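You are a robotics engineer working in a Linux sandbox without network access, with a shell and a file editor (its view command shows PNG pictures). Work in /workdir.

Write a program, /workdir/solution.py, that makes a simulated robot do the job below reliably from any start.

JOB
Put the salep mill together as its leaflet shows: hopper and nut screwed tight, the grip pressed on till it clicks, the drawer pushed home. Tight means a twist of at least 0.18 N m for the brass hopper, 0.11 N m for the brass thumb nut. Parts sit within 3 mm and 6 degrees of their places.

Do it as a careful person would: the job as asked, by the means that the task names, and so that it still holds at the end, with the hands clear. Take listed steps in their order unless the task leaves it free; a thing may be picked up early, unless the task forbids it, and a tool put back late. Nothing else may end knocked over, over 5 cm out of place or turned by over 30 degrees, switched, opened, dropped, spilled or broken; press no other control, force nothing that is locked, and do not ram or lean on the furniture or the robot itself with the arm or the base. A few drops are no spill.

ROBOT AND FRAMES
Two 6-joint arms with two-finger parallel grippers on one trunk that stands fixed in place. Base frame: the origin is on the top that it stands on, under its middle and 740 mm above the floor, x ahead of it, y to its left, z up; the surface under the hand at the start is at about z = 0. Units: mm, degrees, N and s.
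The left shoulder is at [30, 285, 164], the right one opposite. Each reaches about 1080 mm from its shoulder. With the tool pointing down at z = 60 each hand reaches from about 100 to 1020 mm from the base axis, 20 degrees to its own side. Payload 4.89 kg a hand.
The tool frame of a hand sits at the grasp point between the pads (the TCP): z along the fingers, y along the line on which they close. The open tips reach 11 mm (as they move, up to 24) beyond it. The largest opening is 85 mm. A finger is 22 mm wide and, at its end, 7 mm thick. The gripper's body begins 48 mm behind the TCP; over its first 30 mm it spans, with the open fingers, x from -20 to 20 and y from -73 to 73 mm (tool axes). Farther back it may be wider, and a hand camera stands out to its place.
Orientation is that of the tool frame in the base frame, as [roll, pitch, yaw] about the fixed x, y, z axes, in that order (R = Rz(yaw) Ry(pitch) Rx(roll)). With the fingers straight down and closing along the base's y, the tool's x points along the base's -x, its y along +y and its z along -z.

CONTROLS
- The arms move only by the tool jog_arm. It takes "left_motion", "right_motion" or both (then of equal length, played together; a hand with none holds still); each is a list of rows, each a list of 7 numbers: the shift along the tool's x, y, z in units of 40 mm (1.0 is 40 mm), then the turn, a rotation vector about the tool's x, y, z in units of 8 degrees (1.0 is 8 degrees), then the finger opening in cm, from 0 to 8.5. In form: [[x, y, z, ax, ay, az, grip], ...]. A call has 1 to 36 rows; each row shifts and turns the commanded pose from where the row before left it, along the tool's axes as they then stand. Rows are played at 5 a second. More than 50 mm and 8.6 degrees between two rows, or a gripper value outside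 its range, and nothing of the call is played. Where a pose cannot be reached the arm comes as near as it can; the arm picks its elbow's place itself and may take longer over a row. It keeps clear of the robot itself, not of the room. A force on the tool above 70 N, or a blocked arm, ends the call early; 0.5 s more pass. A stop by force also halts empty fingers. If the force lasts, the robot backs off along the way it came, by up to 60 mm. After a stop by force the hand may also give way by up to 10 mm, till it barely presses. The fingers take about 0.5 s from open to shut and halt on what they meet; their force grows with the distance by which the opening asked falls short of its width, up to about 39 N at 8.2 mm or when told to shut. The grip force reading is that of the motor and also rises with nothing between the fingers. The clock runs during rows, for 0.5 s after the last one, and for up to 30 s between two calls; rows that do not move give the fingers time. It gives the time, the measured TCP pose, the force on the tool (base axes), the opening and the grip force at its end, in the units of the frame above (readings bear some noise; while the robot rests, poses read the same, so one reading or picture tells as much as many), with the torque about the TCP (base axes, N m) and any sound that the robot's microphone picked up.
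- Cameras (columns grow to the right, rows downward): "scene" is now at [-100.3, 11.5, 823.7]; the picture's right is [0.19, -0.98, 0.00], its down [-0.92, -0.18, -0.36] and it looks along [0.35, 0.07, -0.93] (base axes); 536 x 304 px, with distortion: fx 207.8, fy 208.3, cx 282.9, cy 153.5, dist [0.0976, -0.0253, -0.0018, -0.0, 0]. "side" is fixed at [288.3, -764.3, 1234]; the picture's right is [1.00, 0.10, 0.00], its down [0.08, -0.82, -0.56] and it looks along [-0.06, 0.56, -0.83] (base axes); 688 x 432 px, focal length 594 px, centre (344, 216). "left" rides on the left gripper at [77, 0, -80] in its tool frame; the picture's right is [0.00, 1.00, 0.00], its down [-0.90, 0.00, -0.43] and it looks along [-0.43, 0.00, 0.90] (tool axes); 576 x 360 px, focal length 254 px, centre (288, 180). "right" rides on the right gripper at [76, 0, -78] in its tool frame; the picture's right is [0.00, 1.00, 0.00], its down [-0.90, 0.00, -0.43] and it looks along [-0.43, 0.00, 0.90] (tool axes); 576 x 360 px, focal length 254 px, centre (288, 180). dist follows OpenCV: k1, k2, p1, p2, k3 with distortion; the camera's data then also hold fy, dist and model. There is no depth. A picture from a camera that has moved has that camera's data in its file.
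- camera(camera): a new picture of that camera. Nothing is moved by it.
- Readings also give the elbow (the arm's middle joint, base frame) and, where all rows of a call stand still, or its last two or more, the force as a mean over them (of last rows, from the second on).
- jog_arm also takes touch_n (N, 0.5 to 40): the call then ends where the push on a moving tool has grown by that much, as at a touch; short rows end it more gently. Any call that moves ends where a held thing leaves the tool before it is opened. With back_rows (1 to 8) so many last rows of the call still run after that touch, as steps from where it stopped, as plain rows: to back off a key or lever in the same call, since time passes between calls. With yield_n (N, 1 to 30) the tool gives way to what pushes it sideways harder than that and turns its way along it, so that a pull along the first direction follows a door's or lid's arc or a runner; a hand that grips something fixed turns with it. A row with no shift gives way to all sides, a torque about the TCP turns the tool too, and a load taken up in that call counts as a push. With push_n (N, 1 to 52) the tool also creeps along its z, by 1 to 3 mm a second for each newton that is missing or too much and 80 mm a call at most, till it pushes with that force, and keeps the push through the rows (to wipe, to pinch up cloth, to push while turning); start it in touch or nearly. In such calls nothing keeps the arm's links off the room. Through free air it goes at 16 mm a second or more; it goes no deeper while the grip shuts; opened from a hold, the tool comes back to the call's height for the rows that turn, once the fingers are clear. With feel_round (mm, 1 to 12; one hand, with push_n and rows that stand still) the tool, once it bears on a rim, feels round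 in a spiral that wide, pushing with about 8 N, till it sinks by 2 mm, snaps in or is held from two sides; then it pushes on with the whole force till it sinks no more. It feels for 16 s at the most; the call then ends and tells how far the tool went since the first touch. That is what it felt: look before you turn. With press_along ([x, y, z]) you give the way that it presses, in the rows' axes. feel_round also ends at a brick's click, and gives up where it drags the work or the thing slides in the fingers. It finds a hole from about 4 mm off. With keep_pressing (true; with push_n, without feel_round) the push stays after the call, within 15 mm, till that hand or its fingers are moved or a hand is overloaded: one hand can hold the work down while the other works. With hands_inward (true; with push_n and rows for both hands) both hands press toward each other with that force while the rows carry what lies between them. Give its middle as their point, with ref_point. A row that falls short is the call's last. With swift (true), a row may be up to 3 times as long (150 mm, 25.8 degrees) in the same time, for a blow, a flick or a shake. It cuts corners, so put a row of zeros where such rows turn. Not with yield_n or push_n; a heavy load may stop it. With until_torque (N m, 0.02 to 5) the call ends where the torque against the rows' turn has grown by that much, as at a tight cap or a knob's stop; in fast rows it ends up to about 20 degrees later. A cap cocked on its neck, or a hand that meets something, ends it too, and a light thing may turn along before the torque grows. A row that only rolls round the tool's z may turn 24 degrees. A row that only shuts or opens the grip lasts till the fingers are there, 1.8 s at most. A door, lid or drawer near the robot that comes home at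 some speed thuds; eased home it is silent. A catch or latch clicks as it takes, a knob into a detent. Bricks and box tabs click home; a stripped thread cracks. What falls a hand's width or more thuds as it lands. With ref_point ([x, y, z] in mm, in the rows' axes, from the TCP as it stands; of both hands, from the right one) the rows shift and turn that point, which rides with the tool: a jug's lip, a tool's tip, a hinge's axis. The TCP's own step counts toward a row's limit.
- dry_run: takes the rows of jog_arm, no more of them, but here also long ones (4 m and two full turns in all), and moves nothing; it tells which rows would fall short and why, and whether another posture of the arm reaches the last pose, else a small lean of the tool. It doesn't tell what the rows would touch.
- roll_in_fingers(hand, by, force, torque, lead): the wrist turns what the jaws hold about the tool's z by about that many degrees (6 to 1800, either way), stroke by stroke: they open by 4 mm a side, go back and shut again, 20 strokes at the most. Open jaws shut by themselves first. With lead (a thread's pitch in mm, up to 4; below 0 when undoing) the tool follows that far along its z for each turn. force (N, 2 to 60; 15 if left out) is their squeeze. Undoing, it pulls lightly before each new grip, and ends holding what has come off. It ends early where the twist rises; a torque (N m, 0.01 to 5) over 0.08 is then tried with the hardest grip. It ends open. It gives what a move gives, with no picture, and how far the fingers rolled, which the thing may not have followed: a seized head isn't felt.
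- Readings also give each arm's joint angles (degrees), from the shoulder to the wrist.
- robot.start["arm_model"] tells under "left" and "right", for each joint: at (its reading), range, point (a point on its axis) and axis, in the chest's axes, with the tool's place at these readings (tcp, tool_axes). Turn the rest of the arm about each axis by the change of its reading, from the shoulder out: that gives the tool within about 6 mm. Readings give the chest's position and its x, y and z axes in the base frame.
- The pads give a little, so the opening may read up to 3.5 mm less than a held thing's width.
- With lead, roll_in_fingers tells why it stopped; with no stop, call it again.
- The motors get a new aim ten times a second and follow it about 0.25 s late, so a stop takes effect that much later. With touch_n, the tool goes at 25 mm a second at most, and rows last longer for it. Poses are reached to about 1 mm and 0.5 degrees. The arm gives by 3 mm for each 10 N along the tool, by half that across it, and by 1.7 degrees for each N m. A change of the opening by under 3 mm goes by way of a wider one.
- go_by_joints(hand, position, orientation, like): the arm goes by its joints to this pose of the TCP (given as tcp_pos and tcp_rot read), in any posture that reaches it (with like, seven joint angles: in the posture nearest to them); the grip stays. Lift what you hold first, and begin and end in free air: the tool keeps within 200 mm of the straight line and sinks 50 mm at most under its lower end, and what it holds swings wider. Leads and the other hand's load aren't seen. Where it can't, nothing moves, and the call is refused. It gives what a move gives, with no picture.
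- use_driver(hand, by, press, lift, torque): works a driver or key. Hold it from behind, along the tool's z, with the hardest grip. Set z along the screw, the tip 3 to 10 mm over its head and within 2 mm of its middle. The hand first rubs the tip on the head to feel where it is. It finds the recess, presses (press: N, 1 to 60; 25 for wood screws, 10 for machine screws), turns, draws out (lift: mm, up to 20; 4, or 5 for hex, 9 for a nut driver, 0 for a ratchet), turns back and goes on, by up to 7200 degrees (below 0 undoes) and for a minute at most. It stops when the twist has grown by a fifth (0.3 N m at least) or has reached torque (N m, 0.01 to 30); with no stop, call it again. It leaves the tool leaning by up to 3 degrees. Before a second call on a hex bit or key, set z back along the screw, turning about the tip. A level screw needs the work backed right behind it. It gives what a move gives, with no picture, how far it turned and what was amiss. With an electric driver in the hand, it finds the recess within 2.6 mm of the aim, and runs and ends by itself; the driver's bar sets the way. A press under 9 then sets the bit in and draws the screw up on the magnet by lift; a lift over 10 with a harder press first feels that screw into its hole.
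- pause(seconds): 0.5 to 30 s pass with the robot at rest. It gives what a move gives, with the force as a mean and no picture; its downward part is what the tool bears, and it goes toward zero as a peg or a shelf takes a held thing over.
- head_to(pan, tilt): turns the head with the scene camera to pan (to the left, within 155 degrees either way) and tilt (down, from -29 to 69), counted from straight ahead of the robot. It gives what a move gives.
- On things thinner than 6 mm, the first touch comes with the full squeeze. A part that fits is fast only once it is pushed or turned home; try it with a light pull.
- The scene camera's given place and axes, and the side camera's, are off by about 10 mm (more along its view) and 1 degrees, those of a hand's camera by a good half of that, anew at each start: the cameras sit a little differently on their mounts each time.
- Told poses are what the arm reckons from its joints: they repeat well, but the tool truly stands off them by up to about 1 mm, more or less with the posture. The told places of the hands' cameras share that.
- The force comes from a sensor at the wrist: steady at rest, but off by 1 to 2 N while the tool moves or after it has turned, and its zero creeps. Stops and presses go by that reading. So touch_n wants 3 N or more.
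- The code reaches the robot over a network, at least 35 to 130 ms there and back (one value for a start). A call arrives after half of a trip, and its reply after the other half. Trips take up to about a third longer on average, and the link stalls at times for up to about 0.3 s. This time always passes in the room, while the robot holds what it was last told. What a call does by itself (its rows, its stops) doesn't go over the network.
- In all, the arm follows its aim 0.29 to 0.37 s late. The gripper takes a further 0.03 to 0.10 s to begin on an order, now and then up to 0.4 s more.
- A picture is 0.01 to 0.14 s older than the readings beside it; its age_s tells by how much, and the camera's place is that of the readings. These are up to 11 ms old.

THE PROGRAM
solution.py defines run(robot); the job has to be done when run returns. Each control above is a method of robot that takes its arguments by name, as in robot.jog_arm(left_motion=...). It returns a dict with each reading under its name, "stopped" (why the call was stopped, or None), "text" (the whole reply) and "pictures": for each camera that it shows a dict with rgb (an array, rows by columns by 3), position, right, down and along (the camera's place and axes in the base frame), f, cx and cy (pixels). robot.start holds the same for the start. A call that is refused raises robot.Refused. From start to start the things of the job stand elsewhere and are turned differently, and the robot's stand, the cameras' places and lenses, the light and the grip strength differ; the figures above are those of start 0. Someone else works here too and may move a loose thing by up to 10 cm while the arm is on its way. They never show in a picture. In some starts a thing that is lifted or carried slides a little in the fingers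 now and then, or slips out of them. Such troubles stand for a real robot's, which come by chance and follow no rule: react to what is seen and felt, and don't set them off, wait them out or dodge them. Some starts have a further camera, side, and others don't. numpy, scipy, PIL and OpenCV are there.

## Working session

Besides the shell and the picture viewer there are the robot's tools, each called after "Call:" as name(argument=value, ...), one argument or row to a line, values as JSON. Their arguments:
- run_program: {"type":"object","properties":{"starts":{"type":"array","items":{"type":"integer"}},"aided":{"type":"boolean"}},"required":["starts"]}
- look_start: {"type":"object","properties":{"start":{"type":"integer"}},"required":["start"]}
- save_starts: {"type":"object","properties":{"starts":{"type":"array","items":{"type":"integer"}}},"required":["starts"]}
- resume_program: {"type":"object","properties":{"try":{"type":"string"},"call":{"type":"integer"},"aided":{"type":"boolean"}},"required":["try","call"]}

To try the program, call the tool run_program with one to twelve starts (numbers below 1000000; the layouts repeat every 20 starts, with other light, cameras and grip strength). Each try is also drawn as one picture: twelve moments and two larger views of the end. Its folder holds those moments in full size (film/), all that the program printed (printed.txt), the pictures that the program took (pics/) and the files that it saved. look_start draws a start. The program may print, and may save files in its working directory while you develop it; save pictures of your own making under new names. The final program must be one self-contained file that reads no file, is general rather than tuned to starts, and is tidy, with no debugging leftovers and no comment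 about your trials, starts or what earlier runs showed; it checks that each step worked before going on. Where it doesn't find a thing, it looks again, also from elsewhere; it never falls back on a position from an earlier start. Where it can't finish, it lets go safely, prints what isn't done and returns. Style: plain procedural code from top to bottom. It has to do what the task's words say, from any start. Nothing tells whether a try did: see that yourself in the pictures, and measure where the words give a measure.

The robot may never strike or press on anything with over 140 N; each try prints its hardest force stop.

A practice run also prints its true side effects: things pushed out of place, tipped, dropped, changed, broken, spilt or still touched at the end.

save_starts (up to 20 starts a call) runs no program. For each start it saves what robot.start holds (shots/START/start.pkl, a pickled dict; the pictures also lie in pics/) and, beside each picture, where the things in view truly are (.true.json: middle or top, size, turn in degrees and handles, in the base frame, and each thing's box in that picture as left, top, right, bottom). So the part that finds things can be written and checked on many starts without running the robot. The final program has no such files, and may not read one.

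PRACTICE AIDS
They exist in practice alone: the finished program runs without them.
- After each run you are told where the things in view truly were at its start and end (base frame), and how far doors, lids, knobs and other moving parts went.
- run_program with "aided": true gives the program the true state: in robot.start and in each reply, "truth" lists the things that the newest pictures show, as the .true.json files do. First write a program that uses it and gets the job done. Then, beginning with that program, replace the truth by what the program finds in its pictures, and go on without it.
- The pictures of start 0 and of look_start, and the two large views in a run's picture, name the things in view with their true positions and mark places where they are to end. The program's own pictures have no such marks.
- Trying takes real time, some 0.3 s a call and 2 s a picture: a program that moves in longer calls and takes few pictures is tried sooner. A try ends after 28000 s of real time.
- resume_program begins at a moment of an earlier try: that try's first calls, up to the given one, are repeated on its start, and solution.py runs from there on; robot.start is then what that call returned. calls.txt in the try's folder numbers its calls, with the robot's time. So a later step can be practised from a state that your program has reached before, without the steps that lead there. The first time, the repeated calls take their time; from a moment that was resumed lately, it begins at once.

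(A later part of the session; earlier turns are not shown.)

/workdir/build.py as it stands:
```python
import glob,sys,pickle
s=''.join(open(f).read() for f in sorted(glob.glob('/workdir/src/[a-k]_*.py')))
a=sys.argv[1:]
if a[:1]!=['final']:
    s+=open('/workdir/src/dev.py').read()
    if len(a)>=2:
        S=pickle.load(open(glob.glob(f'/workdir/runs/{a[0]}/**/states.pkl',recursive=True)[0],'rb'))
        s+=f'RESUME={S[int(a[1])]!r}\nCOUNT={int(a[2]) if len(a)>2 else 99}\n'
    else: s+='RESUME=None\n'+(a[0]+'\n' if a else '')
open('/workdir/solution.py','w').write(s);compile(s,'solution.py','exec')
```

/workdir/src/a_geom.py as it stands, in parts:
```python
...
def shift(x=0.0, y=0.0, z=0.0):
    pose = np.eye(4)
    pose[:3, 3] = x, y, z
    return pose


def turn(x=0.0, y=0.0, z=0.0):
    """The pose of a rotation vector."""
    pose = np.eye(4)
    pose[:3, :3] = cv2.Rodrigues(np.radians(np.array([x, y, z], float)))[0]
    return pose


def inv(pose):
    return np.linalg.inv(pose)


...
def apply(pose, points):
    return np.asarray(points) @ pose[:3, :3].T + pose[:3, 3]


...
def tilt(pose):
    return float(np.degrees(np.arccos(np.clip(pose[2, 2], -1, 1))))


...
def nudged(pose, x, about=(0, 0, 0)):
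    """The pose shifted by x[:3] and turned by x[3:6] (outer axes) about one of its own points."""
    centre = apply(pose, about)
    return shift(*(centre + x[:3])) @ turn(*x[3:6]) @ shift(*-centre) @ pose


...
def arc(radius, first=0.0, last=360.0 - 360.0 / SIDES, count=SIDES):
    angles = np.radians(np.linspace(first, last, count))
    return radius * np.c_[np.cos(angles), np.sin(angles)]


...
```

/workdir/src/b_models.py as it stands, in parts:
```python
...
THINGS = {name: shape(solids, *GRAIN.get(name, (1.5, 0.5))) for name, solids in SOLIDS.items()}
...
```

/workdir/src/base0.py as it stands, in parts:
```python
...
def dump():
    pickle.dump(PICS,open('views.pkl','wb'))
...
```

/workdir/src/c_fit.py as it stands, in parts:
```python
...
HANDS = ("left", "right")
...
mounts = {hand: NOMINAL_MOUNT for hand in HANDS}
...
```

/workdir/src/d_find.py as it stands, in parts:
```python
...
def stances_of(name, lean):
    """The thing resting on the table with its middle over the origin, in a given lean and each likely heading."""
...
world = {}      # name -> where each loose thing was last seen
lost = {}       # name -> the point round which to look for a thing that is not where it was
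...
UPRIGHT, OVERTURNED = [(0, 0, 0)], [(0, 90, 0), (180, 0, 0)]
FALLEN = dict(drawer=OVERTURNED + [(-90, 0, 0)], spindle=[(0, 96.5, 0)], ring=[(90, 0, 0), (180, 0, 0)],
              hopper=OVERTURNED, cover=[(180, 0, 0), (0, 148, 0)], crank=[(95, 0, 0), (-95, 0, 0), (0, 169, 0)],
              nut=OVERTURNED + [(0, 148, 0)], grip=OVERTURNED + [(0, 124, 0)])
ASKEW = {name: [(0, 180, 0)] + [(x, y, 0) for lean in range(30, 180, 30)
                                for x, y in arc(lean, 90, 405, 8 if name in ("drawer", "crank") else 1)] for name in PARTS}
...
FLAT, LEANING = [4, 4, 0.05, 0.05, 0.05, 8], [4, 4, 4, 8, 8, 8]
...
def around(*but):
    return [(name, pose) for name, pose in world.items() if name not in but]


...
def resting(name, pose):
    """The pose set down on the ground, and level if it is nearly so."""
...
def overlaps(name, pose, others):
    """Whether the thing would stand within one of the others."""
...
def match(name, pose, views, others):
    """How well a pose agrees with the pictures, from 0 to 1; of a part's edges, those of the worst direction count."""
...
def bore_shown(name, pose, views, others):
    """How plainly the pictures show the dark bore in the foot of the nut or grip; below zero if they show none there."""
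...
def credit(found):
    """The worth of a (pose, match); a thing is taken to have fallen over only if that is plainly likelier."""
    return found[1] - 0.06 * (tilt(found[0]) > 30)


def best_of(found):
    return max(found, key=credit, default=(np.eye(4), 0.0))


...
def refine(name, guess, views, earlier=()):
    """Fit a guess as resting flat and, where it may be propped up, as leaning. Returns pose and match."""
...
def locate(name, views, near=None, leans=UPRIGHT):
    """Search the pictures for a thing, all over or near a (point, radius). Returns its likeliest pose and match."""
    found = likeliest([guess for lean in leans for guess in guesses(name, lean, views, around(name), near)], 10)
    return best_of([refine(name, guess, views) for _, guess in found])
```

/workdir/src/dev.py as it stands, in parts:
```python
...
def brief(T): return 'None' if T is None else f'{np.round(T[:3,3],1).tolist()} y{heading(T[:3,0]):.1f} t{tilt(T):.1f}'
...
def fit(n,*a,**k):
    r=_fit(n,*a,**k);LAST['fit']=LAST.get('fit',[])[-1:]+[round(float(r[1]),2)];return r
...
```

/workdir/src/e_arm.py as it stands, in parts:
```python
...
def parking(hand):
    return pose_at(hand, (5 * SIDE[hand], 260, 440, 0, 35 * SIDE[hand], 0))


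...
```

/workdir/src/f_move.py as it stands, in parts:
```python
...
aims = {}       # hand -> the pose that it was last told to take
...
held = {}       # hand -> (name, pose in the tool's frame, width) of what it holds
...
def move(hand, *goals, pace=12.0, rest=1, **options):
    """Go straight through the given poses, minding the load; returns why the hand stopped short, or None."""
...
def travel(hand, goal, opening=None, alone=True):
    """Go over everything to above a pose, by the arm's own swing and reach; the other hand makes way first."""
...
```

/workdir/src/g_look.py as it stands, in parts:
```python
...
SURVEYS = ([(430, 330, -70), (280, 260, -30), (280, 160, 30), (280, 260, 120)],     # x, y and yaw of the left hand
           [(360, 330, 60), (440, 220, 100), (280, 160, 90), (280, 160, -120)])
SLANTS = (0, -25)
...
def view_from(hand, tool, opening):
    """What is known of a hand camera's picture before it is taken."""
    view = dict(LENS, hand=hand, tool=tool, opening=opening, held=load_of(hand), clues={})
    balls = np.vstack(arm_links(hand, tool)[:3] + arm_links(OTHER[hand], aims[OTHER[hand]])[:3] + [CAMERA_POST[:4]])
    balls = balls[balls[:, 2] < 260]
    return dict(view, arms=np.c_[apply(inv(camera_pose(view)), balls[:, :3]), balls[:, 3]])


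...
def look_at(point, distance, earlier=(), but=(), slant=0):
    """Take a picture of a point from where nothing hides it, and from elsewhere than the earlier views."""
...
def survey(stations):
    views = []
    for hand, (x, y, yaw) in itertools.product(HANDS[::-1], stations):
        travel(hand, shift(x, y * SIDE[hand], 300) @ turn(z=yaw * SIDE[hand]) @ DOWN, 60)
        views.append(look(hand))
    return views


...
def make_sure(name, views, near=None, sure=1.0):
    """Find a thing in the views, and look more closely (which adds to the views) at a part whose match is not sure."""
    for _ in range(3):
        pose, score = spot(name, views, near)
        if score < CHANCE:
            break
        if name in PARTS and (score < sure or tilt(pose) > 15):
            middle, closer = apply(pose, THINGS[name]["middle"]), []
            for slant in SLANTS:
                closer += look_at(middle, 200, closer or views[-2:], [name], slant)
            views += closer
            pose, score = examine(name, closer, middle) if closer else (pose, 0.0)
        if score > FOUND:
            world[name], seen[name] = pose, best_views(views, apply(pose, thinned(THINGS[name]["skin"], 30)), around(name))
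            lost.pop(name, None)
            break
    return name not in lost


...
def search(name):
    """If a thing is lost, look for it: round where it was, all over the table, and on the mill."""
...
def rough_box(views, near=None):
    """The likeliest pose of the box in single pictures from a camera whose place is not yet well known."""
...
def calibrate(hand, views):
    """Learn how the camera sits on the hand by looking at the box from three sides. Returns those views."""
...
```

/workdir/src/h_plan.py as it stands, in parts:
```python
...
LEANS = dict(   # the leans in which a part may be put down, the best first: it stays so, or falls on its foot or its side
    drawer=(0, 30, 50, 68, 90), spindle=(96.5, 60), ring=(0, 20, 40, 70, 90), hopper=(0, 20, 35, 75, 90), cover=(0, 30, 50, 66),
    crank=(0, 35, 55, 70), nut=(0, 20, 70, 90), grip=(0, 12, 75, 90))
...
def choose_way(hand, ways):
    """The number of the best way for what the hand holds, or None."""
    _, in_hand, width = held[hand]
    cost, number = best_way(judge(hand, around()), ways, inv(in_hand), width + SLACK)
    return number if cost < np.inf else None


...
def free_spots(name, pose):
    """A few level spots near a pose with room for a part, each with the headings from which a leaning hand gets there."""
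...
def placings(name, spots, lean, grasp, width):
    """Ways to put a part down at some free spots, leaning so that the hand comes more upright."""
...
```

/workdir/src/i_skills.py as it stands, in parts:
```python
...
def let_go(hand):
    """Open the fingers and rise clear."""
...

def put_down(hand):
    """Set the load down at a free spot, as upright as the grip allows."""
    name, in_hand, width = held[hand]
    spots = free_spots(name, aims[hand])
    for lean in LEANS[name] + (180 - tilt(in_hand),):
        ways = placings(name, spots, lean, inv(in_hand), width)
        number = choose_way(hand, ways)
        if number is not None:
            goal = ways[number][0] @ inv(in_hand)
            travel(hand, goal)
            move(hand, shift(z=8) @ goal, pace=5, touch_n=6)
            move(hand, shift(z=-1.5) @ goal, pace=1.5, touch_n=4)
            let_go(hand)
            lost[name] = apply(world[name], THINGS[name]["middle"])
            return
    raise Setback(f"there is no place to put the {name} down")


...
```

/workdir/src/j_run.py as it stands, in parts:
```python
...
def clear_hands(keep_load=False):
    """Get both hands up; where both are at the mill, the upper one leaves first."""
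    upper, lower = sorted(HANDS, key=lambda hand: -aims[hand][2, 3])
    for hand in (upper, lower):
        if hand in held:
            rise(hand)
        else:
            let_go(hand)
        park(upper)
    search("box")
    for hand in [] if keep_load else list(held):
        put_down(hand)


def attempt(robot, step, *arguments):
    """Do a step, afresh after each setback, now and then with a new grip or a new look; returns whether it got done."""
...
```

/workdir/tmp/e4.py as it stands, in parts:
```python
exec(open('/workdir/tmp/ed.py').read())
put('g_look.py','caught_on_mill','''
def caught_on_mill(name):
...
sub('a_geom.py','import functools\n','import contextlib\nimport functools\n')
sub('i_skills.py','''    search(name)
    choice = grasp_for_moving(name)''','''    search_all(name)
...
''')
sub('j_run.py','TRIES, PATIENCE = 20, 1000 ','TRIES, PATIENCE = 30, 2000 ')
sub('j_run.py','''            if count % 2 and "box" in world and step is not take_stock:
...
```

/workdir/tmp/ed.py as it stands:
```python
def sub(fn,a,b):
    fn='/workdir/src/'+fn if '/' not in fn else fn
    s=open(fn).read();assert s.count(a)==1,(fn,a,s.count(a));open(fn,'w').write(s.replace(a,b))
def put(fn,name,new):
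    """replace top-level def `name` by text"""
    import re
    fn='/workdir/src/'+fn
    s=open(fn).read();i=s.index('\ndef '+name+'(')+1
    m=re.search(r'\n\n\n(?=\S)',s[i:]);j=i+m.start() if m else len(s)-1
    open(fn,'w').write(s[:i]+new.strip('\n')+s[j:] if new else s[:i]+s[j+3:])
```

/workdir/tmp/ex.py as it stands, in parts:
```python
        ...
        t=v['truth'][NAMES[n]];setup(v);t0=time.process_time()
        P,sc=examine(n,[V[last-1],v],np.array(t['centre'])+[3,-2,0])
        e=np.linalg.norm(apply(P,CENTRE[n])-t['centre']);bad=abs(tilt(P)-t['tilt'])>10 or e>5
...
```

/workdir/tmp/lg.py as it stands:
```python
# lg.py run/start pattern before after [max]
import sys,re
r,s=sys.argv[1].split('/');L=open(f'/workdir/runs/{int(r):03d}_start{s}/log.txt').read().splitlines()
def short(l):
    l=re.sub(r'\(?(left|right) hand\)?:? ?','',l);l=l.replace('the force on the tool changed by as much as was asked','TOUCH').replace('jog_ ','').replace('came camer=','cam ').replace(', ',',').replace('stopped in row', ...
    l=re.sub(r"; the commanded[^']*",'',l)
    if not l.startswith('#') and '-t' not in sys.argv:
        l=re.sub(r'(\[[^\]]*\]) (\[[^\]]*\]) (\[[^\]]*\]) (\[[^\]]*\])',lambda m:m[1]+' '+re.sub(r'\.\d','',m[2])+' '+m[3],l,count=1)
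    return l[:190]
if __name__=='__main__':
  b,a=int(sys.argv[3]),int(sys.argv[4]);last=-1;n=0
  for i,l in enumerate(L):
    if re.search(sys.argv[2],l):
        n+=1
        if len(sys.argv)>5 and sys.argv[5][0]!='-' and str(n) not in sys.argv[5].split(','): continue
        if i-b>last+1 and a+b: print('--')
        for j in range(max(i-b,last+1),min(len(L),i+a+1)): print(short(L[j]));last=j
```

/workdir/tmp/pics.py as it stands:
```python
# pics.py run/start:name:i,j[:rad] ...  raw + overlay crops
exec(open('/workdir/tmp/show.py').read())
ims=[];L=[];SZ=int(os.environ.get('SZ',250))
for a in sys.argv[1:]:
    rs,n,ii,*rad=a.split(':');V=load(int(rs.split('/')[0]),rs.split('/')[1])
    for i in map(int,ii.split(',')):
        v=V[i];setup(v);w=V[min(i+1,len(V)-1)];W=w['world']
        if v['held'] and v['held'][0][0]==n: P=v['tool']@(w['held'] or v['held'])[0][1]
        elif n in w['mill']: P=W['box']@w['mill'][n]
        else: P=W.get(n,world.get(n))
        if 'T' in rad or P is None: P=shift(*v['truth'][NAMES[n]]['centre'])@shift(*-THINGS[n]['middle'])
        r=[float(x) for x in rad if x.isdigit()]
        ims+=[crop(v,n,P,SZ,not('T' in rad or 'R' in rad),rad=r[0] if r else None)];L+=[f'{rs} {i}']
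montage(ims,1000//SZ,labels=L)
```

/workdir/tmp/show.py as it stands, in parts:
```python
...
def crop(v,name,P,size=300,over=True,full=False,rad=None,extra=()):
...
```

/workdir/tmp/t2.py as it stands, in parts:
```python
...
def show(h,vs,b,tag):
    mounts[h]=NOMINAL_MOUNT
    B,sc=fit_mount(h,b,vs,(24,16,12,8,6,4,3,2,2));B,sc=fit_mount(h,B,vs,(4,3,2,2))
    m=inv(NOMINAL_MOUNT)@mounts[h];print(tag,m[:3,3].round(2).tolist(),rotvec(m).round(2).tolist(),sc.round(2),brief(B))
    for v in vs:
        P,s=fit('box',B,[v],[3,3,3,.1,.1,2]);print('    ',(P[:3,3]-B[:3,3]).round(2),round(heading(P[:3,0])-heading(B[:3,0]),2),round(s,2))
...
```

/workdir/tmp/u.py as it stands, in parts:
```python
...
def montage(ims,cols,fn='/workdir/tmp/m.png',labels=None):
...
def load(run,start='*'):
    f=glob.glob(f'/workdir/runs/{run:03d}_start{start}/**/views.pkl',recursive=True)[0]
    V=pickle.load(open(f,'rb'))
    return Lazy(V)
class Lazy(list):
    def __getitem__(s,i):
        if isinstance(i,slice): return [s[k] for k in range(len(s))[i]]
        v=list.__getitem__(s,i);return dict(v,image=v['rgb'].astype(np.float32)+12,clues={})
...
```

```bash
cd /workdir; export OMP_NUM_THREADS=1 OPENBLAS_NUM_THREADS=1; python - <<'E'
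exec(open('tmp/ed.py').read())
put('g_look.py','examine','''
def examine(name, views, guess):
    """The likeliest pose of a part in close views of it, however it may lie or lean, and its match."""
    middle, others = THINGS[name]["middle"], around(name)
    found = best_of([refine(name, guess, views)]
                    + [locate(name, views, (apply(guess, middle), 30), leans) for leans in (UPRIGHT, ASKEW[name])])
    fallen = [(resting(name, shift(*apply(found[0], middle)) @ stance), FLAT)
              for lean in FALLEN[name] for stance in stances_of(name, lean)[::2]]
    propped = [(nudged(found[0], np.array([0, 0, z, x, y, 0]), middle), LEANING) for z in (5, 12) for x, y in arc(10, 0, 300, 6)]
    fits = [fit(name, pose, views, spread, others=others) for pose, spread in fallen + propped if not overlaps(name, pose, others)]
    return max([found] + [refine(name, pose, views) for pose, _ in sorted(fits, key=credit)[-3:]],
               key=lambda one: credit(one) + bore_shown(name, one[0], views, others) / 3 + 0.02 * (one is found))
''')
sub('g_look.py','''            middle, closer = apply(pose, THINGS[name]["middle"]), []
            for slant in SLANTS:
                closer += look_at(middle, 200, closer or views[-2:], [name], slant)
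''','''            closer = []
            for slant in SLANTS:
                closer += look_at(apply(pose, THINGS[name]["middle"]), 200, closer or views[-2:], [name], slant)
''')
sub('g_look.py',"examine(name, closer, middle)","examine(name, closer, pose)")
E
sed -i "s/np.array(t\['centre'\])+\[3,-2,0\])/resting(n,shift(*(np.array(t['centre'])+[3,-2,0]-THINGS[n]['middle']))))/" tmp/ex.py
ls runs/023_start144/pics | sed -n '1,6p;120,123p'; cat > tmp/rb.py <<'E'
# rebuild views of 23/144 from its log
exec(open('/workdir/tmp/show.py').read())
import re
d='/workdir/runs/023_start144';P={h:parking(h) for h in HANDS};O={};V=[];F=[f for f in sorted(glob.glob(d+'/pics/*.png')) if not os.path.basename(f).startswith('000')]
L=open(d+'/log.txt').read().splitlines()
for l in L:
    if not l[0].isdigit(): continue
    h='left' if 'left' in l[:24] else 'right'
    if ' came ' in l[:10]:
        f=[x for x in F if x.endswith(h+'.png')][sum(v['hand']==h for v in V)];j=json.load(open(f[:-3]+'json'));aims.update(P);rgb=np.array(Image.open(f))[...,:3]
        V.append(dict(view_from(h,P[h],O[h]),rgb=rgb,f=j['f'],centre=np.array([j['cx'],j['cy']])-.5))
    else:
        m=re.findall(r'\[([-\d., ]+)\]',l);p=shift(*eval(m[0]));p[:3,:3]=Rotation.from_euler('xyz',eval(m[1]),degrees=True).as_matrix();P[h]=p;O[h]=float(re.search(r'\] ([\d.]+) ',l)[1])
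V=Lazy(V);Q=list(range(14));print(len(V),len(F))
look=lambda h:V[Q.pop(0)];travel=lambda *a,**k:0
views=survey(SURVEYS[0]);world['box']=rough_box(views)
for h in HANDS: views+=calibrate(h,views)
for name, near in (("leaflet", ((600, 0), 200)), ("left board", ((330, 280), 250)), ("right board", ((330, -260), 250))): world[name],s=locate(name,views,near)
pickle.dump((list.__getitem__(V,slice(None)),world,mounts),open('/workdir/tmp/v144.pkl','wb'))
E
python tmp/rb.py; cat > tmp/rb2.py <<'E'
exec(open('/workdir/tmp/show.py').read())
V,w,m=pickle.load(open('/workdir/tmp/v144.pkl','rb'));V=Lazy(V);world.update(w);mounts.update(m);ims=[]
G=shift(286,148,21)@turn(z=21)@turn(y=88)
for i in (60,62,64,67,69,71,83):
    vs=[V[i-1],V[i]];P,s=examine('spindle',vs,G);print(i,brief(P),round(s,2),[round(refine('spindle',P,[v])[1],2) for v in vs])
    if i in(60,69): ims+=[crop(v,'spindle',P,330) for v in vs]
montage(ims,4)
E
python tmp/rb2.py
```

```text
000_left.json
000_left.png
000_right.json
000_right.png
000_scene.json
000_scene.png
191_left.png
195_right.json
195_right.png
197_right.json
94 94
60 [286.9, 148.9, 21.5] yaw -17.7 tilt 78.5 0.43 [np.float64(0.53), np.float64(0.43)]
62 [287.4, 148.1, 19.8] yaw 65.1 tilt 78.5 0.43 [np.float64(0.61), np.float64(0.43)]
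64 [287.0, 148.9, 21.6] yaw -31.8 tilt 78.7 0.45 [np.float64(0.56), np.float64(0.46)]
67 [286.9, 148.8, 21.5] yaw -14.0 tilt 78.6 0.49 [np.float64(0.54), np.float64(0.47)]
69 [287.2, 148.0, 20.2] yaw -39.2 tilt 78.3 0.44 [np.float64(0.57), np.float64(0.45)]
71 [286.9, 148.9, 21.5] yaw -30.5 tilt 78.6 0.47 [np.float64(0.5), np.float64(0.47)]
83 [286.9, 148.8, 21.5] yaw 12.5 tilt 78.5 0.46 [np.float64(0.48), np.float64(0.47)]
```

View /workdir/tmp/m.png

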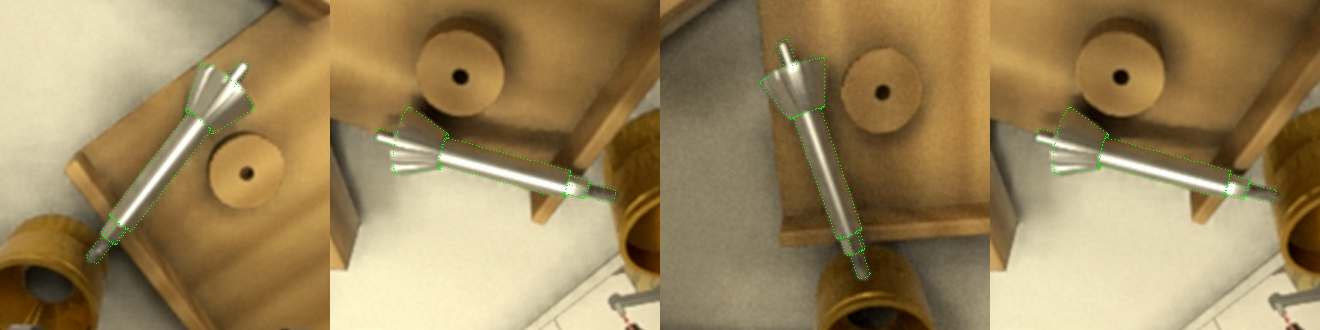

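```bash
cd /workdir; export OMP_NUM_THREADS=1 OPENBLAS_NUM_THREADS=1; (timeout 560 python tmp/ex.py 0 > tmp/o0.txt 2>&1 &  timeout 560 python tmp/ex.py 1 > tmp/o1.txt 2>&1; wait); cat tmp/o0.txt tmp/o1.txt | grep -v " 0.0 e"
```

```text
........19 56 17 grip true 90 old 91.0 0.52 new 91 0.52 e 1.9 3s 
.19 58 35 spindle true 97 old 96.4 0.49 new 96 0.49 e 1.5 3s 
..20 60 68 nut true 1 old 94.4 0.29 new 180 0.24 e 88.8 0s BAD
.........20 72 15 spindle true 97 old 96.8 0.50 new 97 0.5 e 0.3 4s 
20 72 29 spindle true 97 old 95.9 0.49 new 96 0.49 e 1.3 3s 
............23 135 43 spindle true 103 old 30.0 0.26 new 2 0.28 e 63.0 7s BAD
23 135 45 spindle true 103 old 148.5 0.28 new 149 0.28 e 36.6 6s BAD
23 135 47 spindle true 103 old 2.9 0.24 new 98 0.28 e 11.8 6s BAD
23 135 50 spindle true 103 old 102.6 0.55 new 103 0.55 e 1.5 7s 
23 135 56 spindle true 97 old 96.9 0.55 new 97 0.55 e 0.9 3s 
.....23 138 23 spindle true 97 old 96.6 0.42 new 97 0.41 e 0.6 3s 
....23 142 52 cover true 119 old 120.0 0.54 new 120 0.54 e 1.0 8s 
.......................20 73 15 grip true 90 old 91.2 0.82 new 91 0.82 e 0.6 3s 
..20 73 160 grip true 90 old 89.2 0.80 new 89 0.8 e 0.7 5s 
.22 125 26 drawer true 0 old 149.6 0.21 new 2 0.59 e 1.3 13s 
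...22 125 64 drawer true 0 old 177.2 0.20 new 1 0.66 e 2.0 13s 
...................23 125 87 nut true 148 old 30.0 0.58 new 148 0.55 e 1.1 5s 
23 125 100 nut true 180 old 2.5 0.62 new 180 0.64 e 0.3 6s 
.23 125 117 nut true 180 old 1.4 0.70 new 178 0.7 e 0.9 6s 
23 125 130 nut true 180 old 5.8 0.59 new 175 0.63 e 0.9 6s 
23 125 144 nut true 90 old 21.3 0.37 new 90 0.63 e 0.7 5s 
23 125 146 nut true 90 old 5.5 0.44 new 90 0.63 e 0.7 5s 
..23 136 19 grip true 90 old 90.6 0.57 new 91 0.57 e 0.9 4s 
```

```bash
cd /workdir; export OMP_NUM_THREADS=1 OPENBLAS_NUM_THREADS=1; (timeout 560 python tmp/mc.py "range(24)" nut grip > tmp/o0.txt 2>&1 &  timeout 560 python tmp/mock.py 0 3 6 11 13 18 19 > tmp/o1.txt 2>&1; wait); cat tmp/o0.txt; cut -c1-200 tmp/o1.txt | tail -12
```

```text
nut: 22 t148y r150 >150 r90 >70 r38 12s | {2: 13, 1: 10, 3: 1}
grip: {1: 15, 2: 9}
0: dra None (6s) dra l25 dra l0 spi l0 (7s) rin l25 (13s) hop l0 (8s) cov r12 (11s) cra r0 nut r0 (4s) gri r0 (5s) The mill is put together.    sim 363s cpu 75s armgap 39  [0. 0.]
3: dra l12 spi l25 rin l25 (8s) hop l0 cov r0 cra r0 nut r0 gri r0 The mill is put together.    sim 312s cpu 25s armgap 38  [0. 0.]
6: dra l0 spi l0 rin r70 hop l0 cov r0 cra r0 nut r0 gri r0 The mill is put together.    sim 342s cpu 17s armgap -10  [0. 0.]
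11: dra None dra l25 dra r0 spi l0 rin l25 (6s) hop l12 cov r0 cra r0 nut r12 gri r0 The mill is put together.    sim 369s cpu 27s armgap 38  [0. 0.]
13: dra l12 spi l0 rin l25 (5s) hop l0 cov r0 cra r0 nut r12 gri r50 The mill is put together.    sim 345s cpu 19s armgap 37  [0. 0.]
18: box l0 dra l12 spi l0 rin l25 (5s) hop l0 cov l0 cra l0 nut r0 gri r0 The mill is put together.    sim 331s cpu 17s armgap 28  [18. 16.]
19: dra l0 spi l0 rin l25 (4s) hop l0 cov r12 cra r0 nut r0 gri r0 The mill is put together.    sim 329s cpu 18s armgap 42  [0. 0.]
```

```bash
cd /workdir; export OMP_NUM_THREADS=1 OPENBLAS_NUM_THREADS=1; cat tmp/mock.py | cut -c1-260; python tmp/lg.py 23/135 "spot spindle" 0 0 | cut -c1-130;  python tmp/pics.py 23/135:spindle:41,42,43,44,45,46,47,50:T:70
```

```text
exec(open('/workdir/tmp/lib.py').read())
import time
S={}
class R:
    Refused=KeyboardInterrupt
    def rd(self,stopped=None):
        r=dict(stopped=stopped,text='heard: snap',time_s=0)
        for h in HANDS: r.update({h+'_tcp_pos':S[h][:3,3],h+'_tcp_rot':Rotation.from_matrix(S[h][:3,:3]).as_euler('xyz',degrees=True),h+'_opening':S[h+'o'],h+'_wrist_torque':[0,0,0],h+'_ft_force':[0,0,0]})
        return r
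    def jog_arm(self,**k):
        for h in HANDS:
            for r in k.get(h+'_motion',[]):
                assert np.linalg.norm(r[:3])<=1.25 and (np.linalg.norm(r[3:6])<=8.6/8 or (np.abs(r[:5]).max()<1e-9 and abs(r[5])<=3)) and 0<=r[6]<=8.5,r
                S[h]=S[h]@shift(*np.multiply(r[:3],40))@turn(*np.multiply(r[3:6],8));S['t']+=max(.2,('touch_n' in k)*np.linalg.norm(r[:3])*40/25)
                if r[6]>0: S[h+'o']=r[6]*10
                elif S[h+'j']>0: S[h+'o']=max(0,S[h+'o']-SLACK) if not any(r[:6]) else 0
                S[h+'j']=r[6]
                q=posture_at(h,S[h])
                if abs(q[5])>172: S['w'].add('spin')
                g=ball_gap(np.vstack(arm_links(h,S[h])+[np.c_[apply(S[h],hand_corners(30)),np.zeros(112)]]),np.vstack(arm_links(OTHER[h],S[OTHER[h]])+[np.c_[apply(S[OTHER[h]],hand_corners(30)),np.zeros(112)]]));S['g']=min(S['g'],g)
        S['t']+=.65;return self.rd('touch' if k.get('touch_n')==3 else None)
    def roll_in_fingers(self,hand,**k): S[hand+'o']+=13;S[hand+'j']=1;return self.rd('twist')
def look(h): return dict(hand=h,tool=S[h])
def follow(*a,**k): seen.update({n:[] for n in PARTS});return 0
review=check_load=follow
def sight_box(v): return world['box']
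def sight_part(n,e,v,b): return e,1-abs(e[1,3])/1000
def sight_drawer(v):
    S['d']=S.get('d',0)+1
    if S['d']%3==1: return 46
    add_to_mill('drawer',SEATS['drawer']);return 0
BAS=dict(drawer=[(66,0),(125,90),(181,180)],spindle=[(5,0),(181,96.5)],ring=[(58,0),(118,90),(181,180)],hopper=[(46,0),(134,90),(181,180)],cover=[(72,0),(160,148),(181,180)],crank=[(72,0),(120,90),(181,169)],nut=[(37,0),(115,90),(181,141)],grip=[(27,0),(160,90
def search(n):
    if lost.pop(n,None) is None or n=='box': return
    P=world[n];t=tilt(P);g=[b for a,b in BAS[n] if t<a][0]
    world[n]=resting(n,nudged(P,np.r_[0,0,0,unit(np.cross(UP,P[:3,2]))*(g-t)],THINGS[n]['middle']))
def twist_tight(*a): return True
def sight_crank(v,b):
    a=mill['crank'];add_to_mill('crank',SEATS['crank']);return a
_c=choose_grasp
def choose_grasp(n,w):
    t=time.time();r=_c(n,w);print(n[:3],r and f'{r[0][0]}{180-tilt(r[1]):.0f}',*([f'({time.time()-t:.0f}s)']*(time.time()-t>3)),end=' ');return r
def init(s):
    d=pickle.load(open(f'/workdir/shots/{s}/start.pkl','rb'));r=R();r.start=d
    world.clear();mill.clear();held.clear();THINGS['box']=THINGS['bare box'];world.update(pickle.load(open(f'/workdir/tmp/world{s}.pkl','rb')));world['leaflet'][2,3]=0;B=world['box']
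    if s==3: world['spindle']=shift(197,367,10)
    if s==5: world['nut']=shift(535,-157,0)
    S.update(t=0,g=999,w=set())
    for h in HANDS: S[h]=shift(*d[h+'_tcp_pos'])@DOWN;S[h+'o']=85;S[h+'j']=8.5
    return r,B
for s in map(int,sys.argv[1:]) if 'mock' in sys.argv[0] else ():
    r,B=init(s)
    STEPS[0]=('',lambda:0);TRIES=2;t=time.time();print(s,end=': ')
    _p=print;print=lambda *a,**k:_p(*[str(x)[:60] for x in a],end=' ');run(r);print=_p;print(f"   sim {S['t']:.0f}s cpu {time.time()-t:.0f}s armgap {S['g']:.0f}",S['w'] or '',np.round(apart(B,world['box'])),flush=True)
# spot spindle [280.3,336.8,0.0] y5.3 t0.0 0.64 ERR [0.3,0.8,0.0] true y27.0 t0 (5s)
# spot spindle [317.4,72.2,85.4] y9.5 t100.2 0.37 ERR [-56.2,-11.5,61.0] true y136.0 t103 
# spot spindle [300.4,45.7,23.0] y118.9 t30.0 0.26 ERR [-34.4,-7.1,53.9] true y136.0 t103 
# spot spindle [318.4,128.4,25.4] y94.6 t100.9 0.37 ERR [3.9,0.9,0.4] true y136.0 t103 (5s)
# spot spindle [325.4,93.1,94.9] y97.8 t148.5 0.28 ERR [4.2,-10.6,34.7] true y136.0 t103 (4s)
# spot spindle [318.4,128.2,26.9] y122.5 t102.8 0.50 ERR [0.8,0.7,0.2] true y136.0 t103 (6s)
# spot spindle [299.2,72.4,21.2] y4.0 t2.9 0.24 ERR [-24.6,-1.5,59.2] true y136.0 t103 (5s)
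# spot spindle [317.5,128.0,26.2] y92.3 t100.4 0.33 ERR [2.6,0.4,1.7] true y136.0 t103 (8s)
# spot spindle [318.1,128.2,25.5] y125.4 t102.6 0.55 ERR [0.9,0.7,-1.0] true y136.0 t103 (4s)
# spot spindle [391.5,-239.2,25.4] y-25.8 t96.5 0.50 ERR [1.1,-0.3,-0.6] true y-106.0 t97 
# spot spindle [391.1,-239.0,26.0] y-11.0 t96.9 0.55 ERR [0.8,-0.1,-0.4] true y-106.0 t97 
```

View /workdir/tmp/m.png

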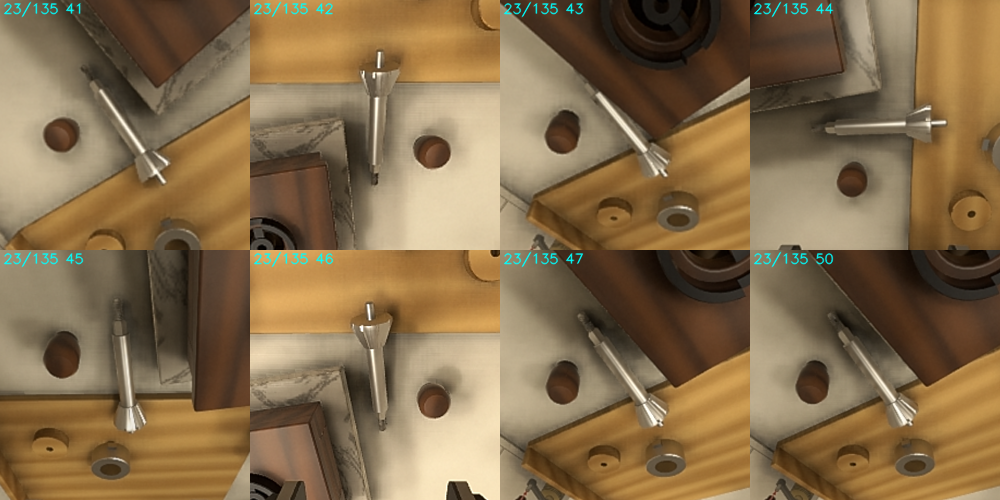

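```bash
cd /workdir; export OMP_NUM_THREADS=1 OPENBLAS_NUM_THREADS=1; sed "s/;S\['g'\]=min(S\['g'\],g)/;S['g']=min(S['g'],g)\n                if g<10: import traceback;_p(h,round(g),q.round(),S[h][:3,3].round(),posture_at(OTHER[h],S[OTHER[h]]).round(),[f.name for f in traceback.extract_stack()[-7:-3]],[(i,j) for i,a in enumerate(arm_links(h,S[h])) for j,b in enumerate(arm_links(OTHER[h],S[OTHER[h]])) if ball_gap(a,b)<10])/" tmp/mock.py > tmp/mock2.py; python tmp/mock2.py 6 | cut -c1-260 | head -12
```

```text
6: dra l0 spi l0 (7s) rin r70 (8s) right -7 [ 57. 749. 255.  34.  40. -64.] [213. 349. 209.] [  5. 260. 440.  -0.  35.  -0.] ['pick', 'take', 'travel', 'reach'] []
right -3 [ 59. 766. 249.  35.  43. -67.] [185. 373. 209.] [  5. 260. 440.  -0.  35.  -0.] ['pick', 'take', 'travel', 'reach'] []
right -3 [ 59. 766. 249.  35.  43. -67.] [185. 373. 209.] [  5. 260. 440.  -0.  35.  -0.] ['pick', 'take', 'travel', 'reach'] []
right 6 [ 59. 766. 237.  35.  43. -67.] [185. 373. 198.] [  5. 260. 440.  -0.  35.  -0.] ['get_hold', 'pick', 'take', 'reach'] []
right 4 [ 59. 766. 239.  35.  43. -67.] [185. 373. 200.] [  5. 260. 440.  -0.  35.  -0.] ['lower_into_seat', 'fetch', 'travel', 'rise'] []
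right -10 [ 59. 766. 258.  35.  43. -67.] [185. 373. 219.] [  5. 260. 440.  -0.  35.  -0.] ['lower_into_seat', 'fetch', 'travel', 'rise'] []
right 4 [ 57. 740. 255.  36.  43. -64.] [203. 343. 218.] [  5. 260. 440.  -0.  35.  -0.] ['lower_into_seat', 'fetch', 'travel', 'reach'] []
hop l0 (10s) cov r0 (9s) cra r0 nut r0 gri r0 (3s) The mill is put together.    sim 342s cpu 55s armgap -10  [0. 0.]
```

```bash
cd /workdir; export OMP_NUM_THREADS=1 OPENBLAS_NUM_THREADS=1; python - <<'E'
exec(open('tmp/ed.py').read())
put('i_skills.py','put_down','''
def put_down(hand):
    """Set the load down at a free spot, as upright as the grip allows, or failing that right below the hand."""
    name, in_hand, width = held[hand]
    spots, goal = free_spots(name, aims[hand]), shift(z=-aims[hand][2, 3]) @ aims[hand]
    for lean in LEANS[name] + (180 - tilt(in_hand),):
        ways = placings(name, spots, lean, inv(in_hand), width)
        number = choose_way(hand, ways)
        if number is not None:
            goal = ways[number][0] @ inv(in_hand)
            travel(hand, goal)
            break
    move(hand, shift(z=8) @ goal, pace=5, touch_n=6)
    move(hand, shift(z=-1.5) @ goal, pace=1.5, touch_n=4)
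    let_go(hand)
    lost[name] = apply(world[name], THINGS[name]["middle"])
''')
sub('j_run.py','''    search("box")
    for hand in [] if keep_load else list(held):
        put_down(hand)
''','''    try:
        search("box")
    finally:
        for hand in [] if keep_load else list(held):
            put_down(hand)
''')
E
python tmp/mock.py 11 | cut -c1-200; python build.py "SLIPS=7"; cp -r src /tmp/src_bak6
```

```text
11: dra None (5s) dra l25 dra r0 spi l0 (7s) rin l25 (14s) hop l12 (10s) cov r0 (11s) cra r0 nut r12 (5s) gri r0 (4s) The mill is put together.    sim 369s cpu 74s armgap 38  [0. 0.]
```

Call:
run_program(
  starts=[125,138,144,146,151,153],
  aided=true,
)

```text
start 125: the program ran to its end; ended at 1222 s after 443 calls; force stops 0; side effects: none; picture: runs/024_start125/film.png
truly, at the start (base frame, mm): mill box middle [314.0, 93.0, 40.0], turned -91.0 degrees; powder drawer middle [381.0, 389.0, 27.0], turned 130.0 degrees; burr spindle middle [201.0, 257.0, 53.0], turned 6.0 degrees; ring burr middle [398.0, 224.0, 20.0], turned -116.0 degrees; hopper cover middle [379.0, -69.0, 21.0], turned 61.0 degrees; mill crank middle [232.0, -112.0, 19.0], turned 57.0 degrees; brass hopper middle [196.0, 163.0, 28.0], turned -92.0 degrees; brass thumb nut middle [535.0, -157.0, 10.0], turned -11.0 degrees; wooden grip middle [355.0, -211.0, 26.0], turned 55.0 degrees; crank board middle [378.0, -122.0, 16.0], turned -90.0 degrees; mill leaflet middle [620.0, 93.0, 133.0], turned -90.0 degrees; burr board middle [342.0, 323.0, 16.0], turned -90.0 degrees
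truly, at the end (base frame, mm): mill box middle [313.0, 94.0, 40.0], turned -94.0 degrees; powder drawer middle [299.0, 95.0, 39.0], turned -94.0 degrees; burr spindle middle [313.0, 94.0, 112.0], turned -42.0 degrees; ring burr middle [313.0, 94.0, 80.0], turned -94.0 degrees; hopper cover middle [313.0, 94.0, 130.0], turned 17.0 degrees; mill crank middle [311.0, 58.0, 155.0], turned -94.0 degrees; brass hopper middle [313.0, 94.0, 98.0], turned -58.0 degrees; brass thumb nut middle [313.0, 93.0, 163.0], turned -156.0 degrees; wooden grip middle [309.0, 22.0, 168.0], turned 146.0 degrees; burr board middle [342.0, 323.0, 16.0], turned -90.0 degrees; purple t-shirt middle [317.0, -645.0, 29.0], its own corners (two of the hem, then the upper outer ends) [[338.0, -596.0, 2.0], [332.0, -662.0, 1.0], [336.0, -728.0, 1.0], [280.0, -579.0, 1.0]], the middle of its top edge [306.0, -697.0, 24.0], 20% lying open
Setback: the hopper slipped out of the fingers.
Setback: the drawer slipped out of the fingers.
Setback: the spindle slipped out of the fingers.
Setback: the spindle slipped out of the fingers.
Setback: the cover slipped out of the fingers.
Setback: the nut slipped out of the fingers.
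Setback: the grip has moved.
Setback: the grip slipped out of the fingers.
The mill is put together.

start 138: the program ran to its end; ended at 1382 s after 480 calls; force stops 0; side effects: none; picture: runs/024_start138/film.png
truly, at the start (base frame, mm): mill box middle [338.0, 86.0, 40.0], turned -89.0 degrees; powder drawer middle [253.0, 341.0, 27.0], turned 142.0 degrees; burr spindle middle [195.0, 50.0, 53.0], turned -133.0 degrees; ring burr middle [382.0, 335.0, 20.0], turned -175.0 degrees; hopper cover middle [469.0, 88.0, 11.0], turned 93.0 degrees; mill crank middle [252.0, -112.0, 23.0], turned 114.0 degrees; brass hopper middle [358.0, 211.0, 38.0], turned 163.0 degrees; brass thumb nut middle [424.0, -260.0, 10.0], turned 103.0 degrees; wooden grip middle [484.0, -263.0, 16.0], turned 128.0 degrees; mill leaflet middle [620.0, 93.0, 133.0], turned -90.0 degrees; crank board middle [349.0, -111.0, 16.0], turned -89.0 degrees; burr board middle [362.0, 306.0, 16.0], turned -96.0 degrees
truly, at the end (base frame, mm): mill box middle [336.0, 102.0, 40.0], turned -104.0 degrees; powder drawer middle [322.0, 106.0, 39.0], turned -104.0 degrees; burr spindle middle [336.0, 102.0, 112.0], turned -111.0 degrees; ring burr middle [336.0, 103.0, 80.0], turned 76.0 degrees; hopper cover middle [336.0, 103.0, 130.0], turned 127.0 degrees; mill crank middle [328.0, 67.0, 155.0], turned -103.0 degrees; brass hopper middle [336.0, 102.0, 98.0], turned 127.0 degrees; brass thumb nut middle [336.0, 102.0, 163.0], turned 61.0 degrees; wooden grip middle [320.0, 32.0, 168.0], turned -175.0 degrees; burr board middle [362.0, 306.0, 16.0], turned -96.0 degrees; purple t-shirt middle [317.0, -645.0, 29.0], its own corners (two of the hem, then the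 upper outer ends) [[338.0, -596.0, 2.0], [332.0, -662.0, 1.0], [336.0, -728.0, 1.0], [280.0, -579.0, 1.0]], the middle of its top edge [306.0, -697.0, 24.0], 20% lying open
Setback: the drawer slipped out of the fingers.
Setback: the spindle slipped out of the fingers.
Setback: the spindle slipped out of the fingers.
Setback: the ring slipped out of the fingers.
Setback: the cover slipped out of the fingers.
Setback: the cover slipped out of the fingers.
Setback: the nut slipped out of the fingers.
Setback: the nut slipped out of the fingers.
Setback: the nut or a thing near it has moved.
The mill is put together.

start 144: the program ran to its end; ended at 1605 s after 578 calls; force stops 0; side effects: mill burr was dropped, not set down; mill crank was dropped, not set down; mill hopper was dropped, not set down; mill drawer was dropped, not set down; picture: runs/024_start144/film.png
truly, at the start (base frame, mm): mill box middle [178.0, -4.0, 40.0], turned 110.0 degrees; powder drawer middle [192.0, 330.0, 28.0], turned 2.0 degrees; burr spindle middle [283.0, 147.0, 63.0], turned 1.0 degrees; ring burr middle [170.0, 202.0, 20.0], turned 25.0 degrees; hopper cover middle [123.0, -155.0, 16.0], turned 65.0 degrees; mill crank middle [245.0, -140.0, 23.0], turned -155.0 degrees; brass hopper middle [362.0, 21.0, 28.0], turned 170.0 degrees; brass thumb nut middle [119.0, -240.0, 10.0], turned -127.0 degrees; wooden grip middle [374.0, -164.0, 26.0], turned -88.0 degrees; mill leaflet middle [533.0, -45.0, 133.0], turned -91.0 degrees; crank board middle [278.0, -222.0, 16.0], turned -90.0 degrees
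truly, at the end (base frame, mm): mill box middle [154.0, -13.0, 40.0], turned 104.0 degrees; powder drawer middle [167.0, -9.0, 39.0], turned 104.0 degrees; burr spindle middle [154.0, -13.0, 112.0], turned -25.0 degrees; ring burr middle [154.0, -13.0, 80.0], turned 104.0 degrees; hopper cover middle [154.0, -13.0, 130.0], turned 121.0 degrees; mill crank middle [145.0, 23.0, 155.0], turned 104.0 degrees; brass hopper middle [154.0, -13.0, 98.0], turned 121.0 degrees; brass thumb nut middle [153.0, -12.0, 163.0], turned -141.0 degrees; wooden grip middle [136.0, 58.0, 168.0], turned -14.0 degrees
Setback: the hopper slipped out of the fingers.
Setback: the drawer slipped out of the fingers.
Setback: the drawer missed its opening.
Setback: the drawer missed its opening.
Setback: the drawer missed its opening.
Setback: the drawer missed its opening.
Setback: the left hand met something on its way.
Setback: the spindle is not where it was.
Setback: the ring slipped out of the fingers.
Setback: the crank slipped out of the fingers.
The mill is put together.

start 146: the program ran to its end; ended at 1857 s after 618 calls; force stops 0; side effects: none; picture: runs/024_start146/film.png
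truly, at the start (base frame, mm): mill box middle [245.0, 46.0, 40.0], turned -93.0 degrees; powder drawer middle [221.0, 226.0, 27.0], turned -40.0 degrees; burr spindle middle [323.0, 262.0, 63.0], turned 86.0 degrees; ring burr middle [174.0, 368.0, 17.0], turned 109.0 degrees; hopper cover middle [388.0, -184.0, 21.0], turned 1.0 degrees; mill crank middle [267.0, -119.0, 23.0], turned -128.0 degrees; brass hopper middle [412.0, 51.0, 28.0], turned 150.0 degrees; brass thumb nut middle [351.0, -93.0, 10.0], turned 153.0 degrees; wooden grip middle [243.0, -254.0, 26.0], turned -169.0 degrees; mill leaflet middle [572.0, 34.0, 133.0], turned -91.0 degrees; crank board middle [289.0, -193.0, 16.0], turned -106.0 degrees; burr board middle [298.0, 265.0, 16.0], turned -92.0 degrees
truly, at the end (base frame, mm): mill box middle [243.0, 49.0, 40.0], turned -89.0 degrees; powder drawer middle [228.0, 49.0, 39.0], turned -89.0 degrees; hopper cover middle [242.0, 48.0, 130.0], turned -138.0 degrees; mill crank middle [243.0, 13.0, 155.0], turned -89.0 degrees; brass hopper middle [243.0, 49.0, 98.0], turned 76.0 degrees; brass thumb nut middle [242.0, 48.0, 163.0], turned 37.0 degrees; wooden grip middle [244.0, -24.0, 168.0], turned 15.0 degrees
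Setback: the drawer slipped out of the fingers.
Setback: the drawer or a thing near it has moved.
Setback: the drawer or a thing near it has moved.
Setback: the drawer sits askew in the fingers.
Setback: the drawer sits askew in the fingers.
Setback: the drawer sits askew in the fingers.
Setback: the spindle slipped out of the fingers.
Setback: the hopper slipped out of the fingers.
Setback: the hopper slipped out of the fingers.
Setback: the ring slipped out of the fingers.
Setback: the ring slipped out of the fingers.
Setback: the cover slipped out of the fingers.
Setback: the cover slipped out of the fingers.
Setback: the crank slipped out of the fingers.
Setback: the grip slipped out of the fingers.
The mill is put together.

start 151: the program ran to its end; ended at 1581 s after 545 calls; force stops 0; side effects: none; picture: runs/024_start151/film.png
truly, at the start (base frame, mm): mill box middle [288.0, 43.0, 40.0], turned -90.0 degrees; powder drawer middle [198.0, 408.0, 27.0], turned 153.0 degrees; burr spindle middle [400.0, 224.0, 63.0], turned -37.0 degrees; ring burr middle [404.0, 51.0, 10.0], turned 54.0 degrees; hopper cover middle [263.0, -154.0, 21.0], turned 8.0 degrees; mill crank middle [154.0, -14.0, 13.0], turned -154.0 degrees; brass hopper middle [120.0, 223.0, 28.0], turned 114.0 degrees; brass thumb nut middle [189.0, -252.0, 20.0], turned -101.0 degrees; wooden grip middle [175.0, -171.0, 26.0], turned 99.0 degrees; mill leaflet middle [580.0, 23.0, 133.0], turned -92.0 degrees; burr board middle [306.0, 287.0, 16.0], turned -100.0 degrees; crank board middle [297.0, -218.0, 16.0], turned -85.0 degrees
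truly, at the end (base frame, mm): mill box middle [287.0, 44.0, 40.0], turned -90.0 degrees; powder drawer middle [273.0, 44.0, 39.0], turned -90.0 degrees; burr spindle middle [287.0, 43.0, 112.0], turned -38.0 degrees; ring burr middle [287.0, 44.0, 80.0], turned 90.0 degrees; hopper cover middle [287.0, 44.0, 130.0], turned 58.0 degrees; mill crank middle [287.0, 7.0, 155.0], turned -89.0 degrees; brass hopper middle [287.0, 44.0, 98.0], turned 170.0 degrees; brass thumb nut middle [287.0, 43.0, 163.0], turned -151.0 degrees; wooden grip middle [288.0, -29.0, 168.0], turned 85.0 degrees; burr board middle [306.0, 287.0, 16.0], turned -100.0 degrees
Setback: the drawer slipped out of the fingers.
Setback: the ring slipped out of the fingers.
Setback: the cover slipped out of the fingers.
Setback: the crank slipped out of the fingers.
Setback: the crank slipped out of the fingers.
Setback: no grip on the crank lets it be fitted.
Setback: the nut slipped out of the fingers.
Setback: the nut slipped out of the fingers.
The mill is put together.

start 153: the program ran to its end; ended at 1125 s after 381 calls; force stops 0; side effects: mill lid was dropped, not set down; mill nut was dropped, not set down; mill burr was dropped, not set down; picture: runs/024_start153/film.png
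truly, at the start (base frame, mm): mill box middle [164.0, -10.0, 40.0], turned 84.0 degrees; powder drawer middle [107.0, 169.0, 22.0], turned -108.0 degrees; burr spindle middle [338.0, 213.0, 63.0], turned 159.0 degrees; ring burr middle [372.0, 280.0, 20.0], turned -143.0 degrees; hopper cover middle [360.0, -292.0, 21.0], turned 6.0 degrees; mill crank middle [232.0, -129.0, 23.0], turned 172.0 degrees; brass hopper middle [370.0, 59.0, 28.0], turned -11.0 degrees; brass thumb nut middle [220.0, -288.0, 20.0], turned -82.0 degrees; wooden grip middle [44.0, -213.0, 12.0], turned 90.0 degrees; mill leaflet middle [520.0, -7.0, 133.0], turned -90.0 degrees; burr board middle [278.0, 208.0, 16.0], turned -90.0 degrees
truly, at the end (base frame, mm): mill box middle [161.0, -13.0, 40.0], turned 87.0 degrees; powder drawer middle [175.0, -15.0, 39.0], turned 86.0 degrees; burr spindle middle [161.0, -13.0, 112.0], turned -42.0 degrees; ring burr middle [161.0, -13.0, 80.0], turned -94.0 degrees; hopper cover middle [161.0, -13.0, 130.0], turned 85.0 degrees; mill crank middle [163.0, 23.0, 155.0], turned 88.0 degrees; brass hopper middle [161.0, -13.0, 98.0], turned -35.0 degrees; brass thumb nut middle [161.0, -13.0, 163.0], turned -48.0 degrees; wooden grip middle [164.0, 59.0, 168.0], turned -133.0 degrees
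Setback: the ring slipped out of the fingers.
Setback: the cover slipped out of the fingers.
Setback: the nut slipped out of the fingers.
Setback: the nut slipped out of the fingers.
Setback: the nut has moved.
The mill is put together.
```

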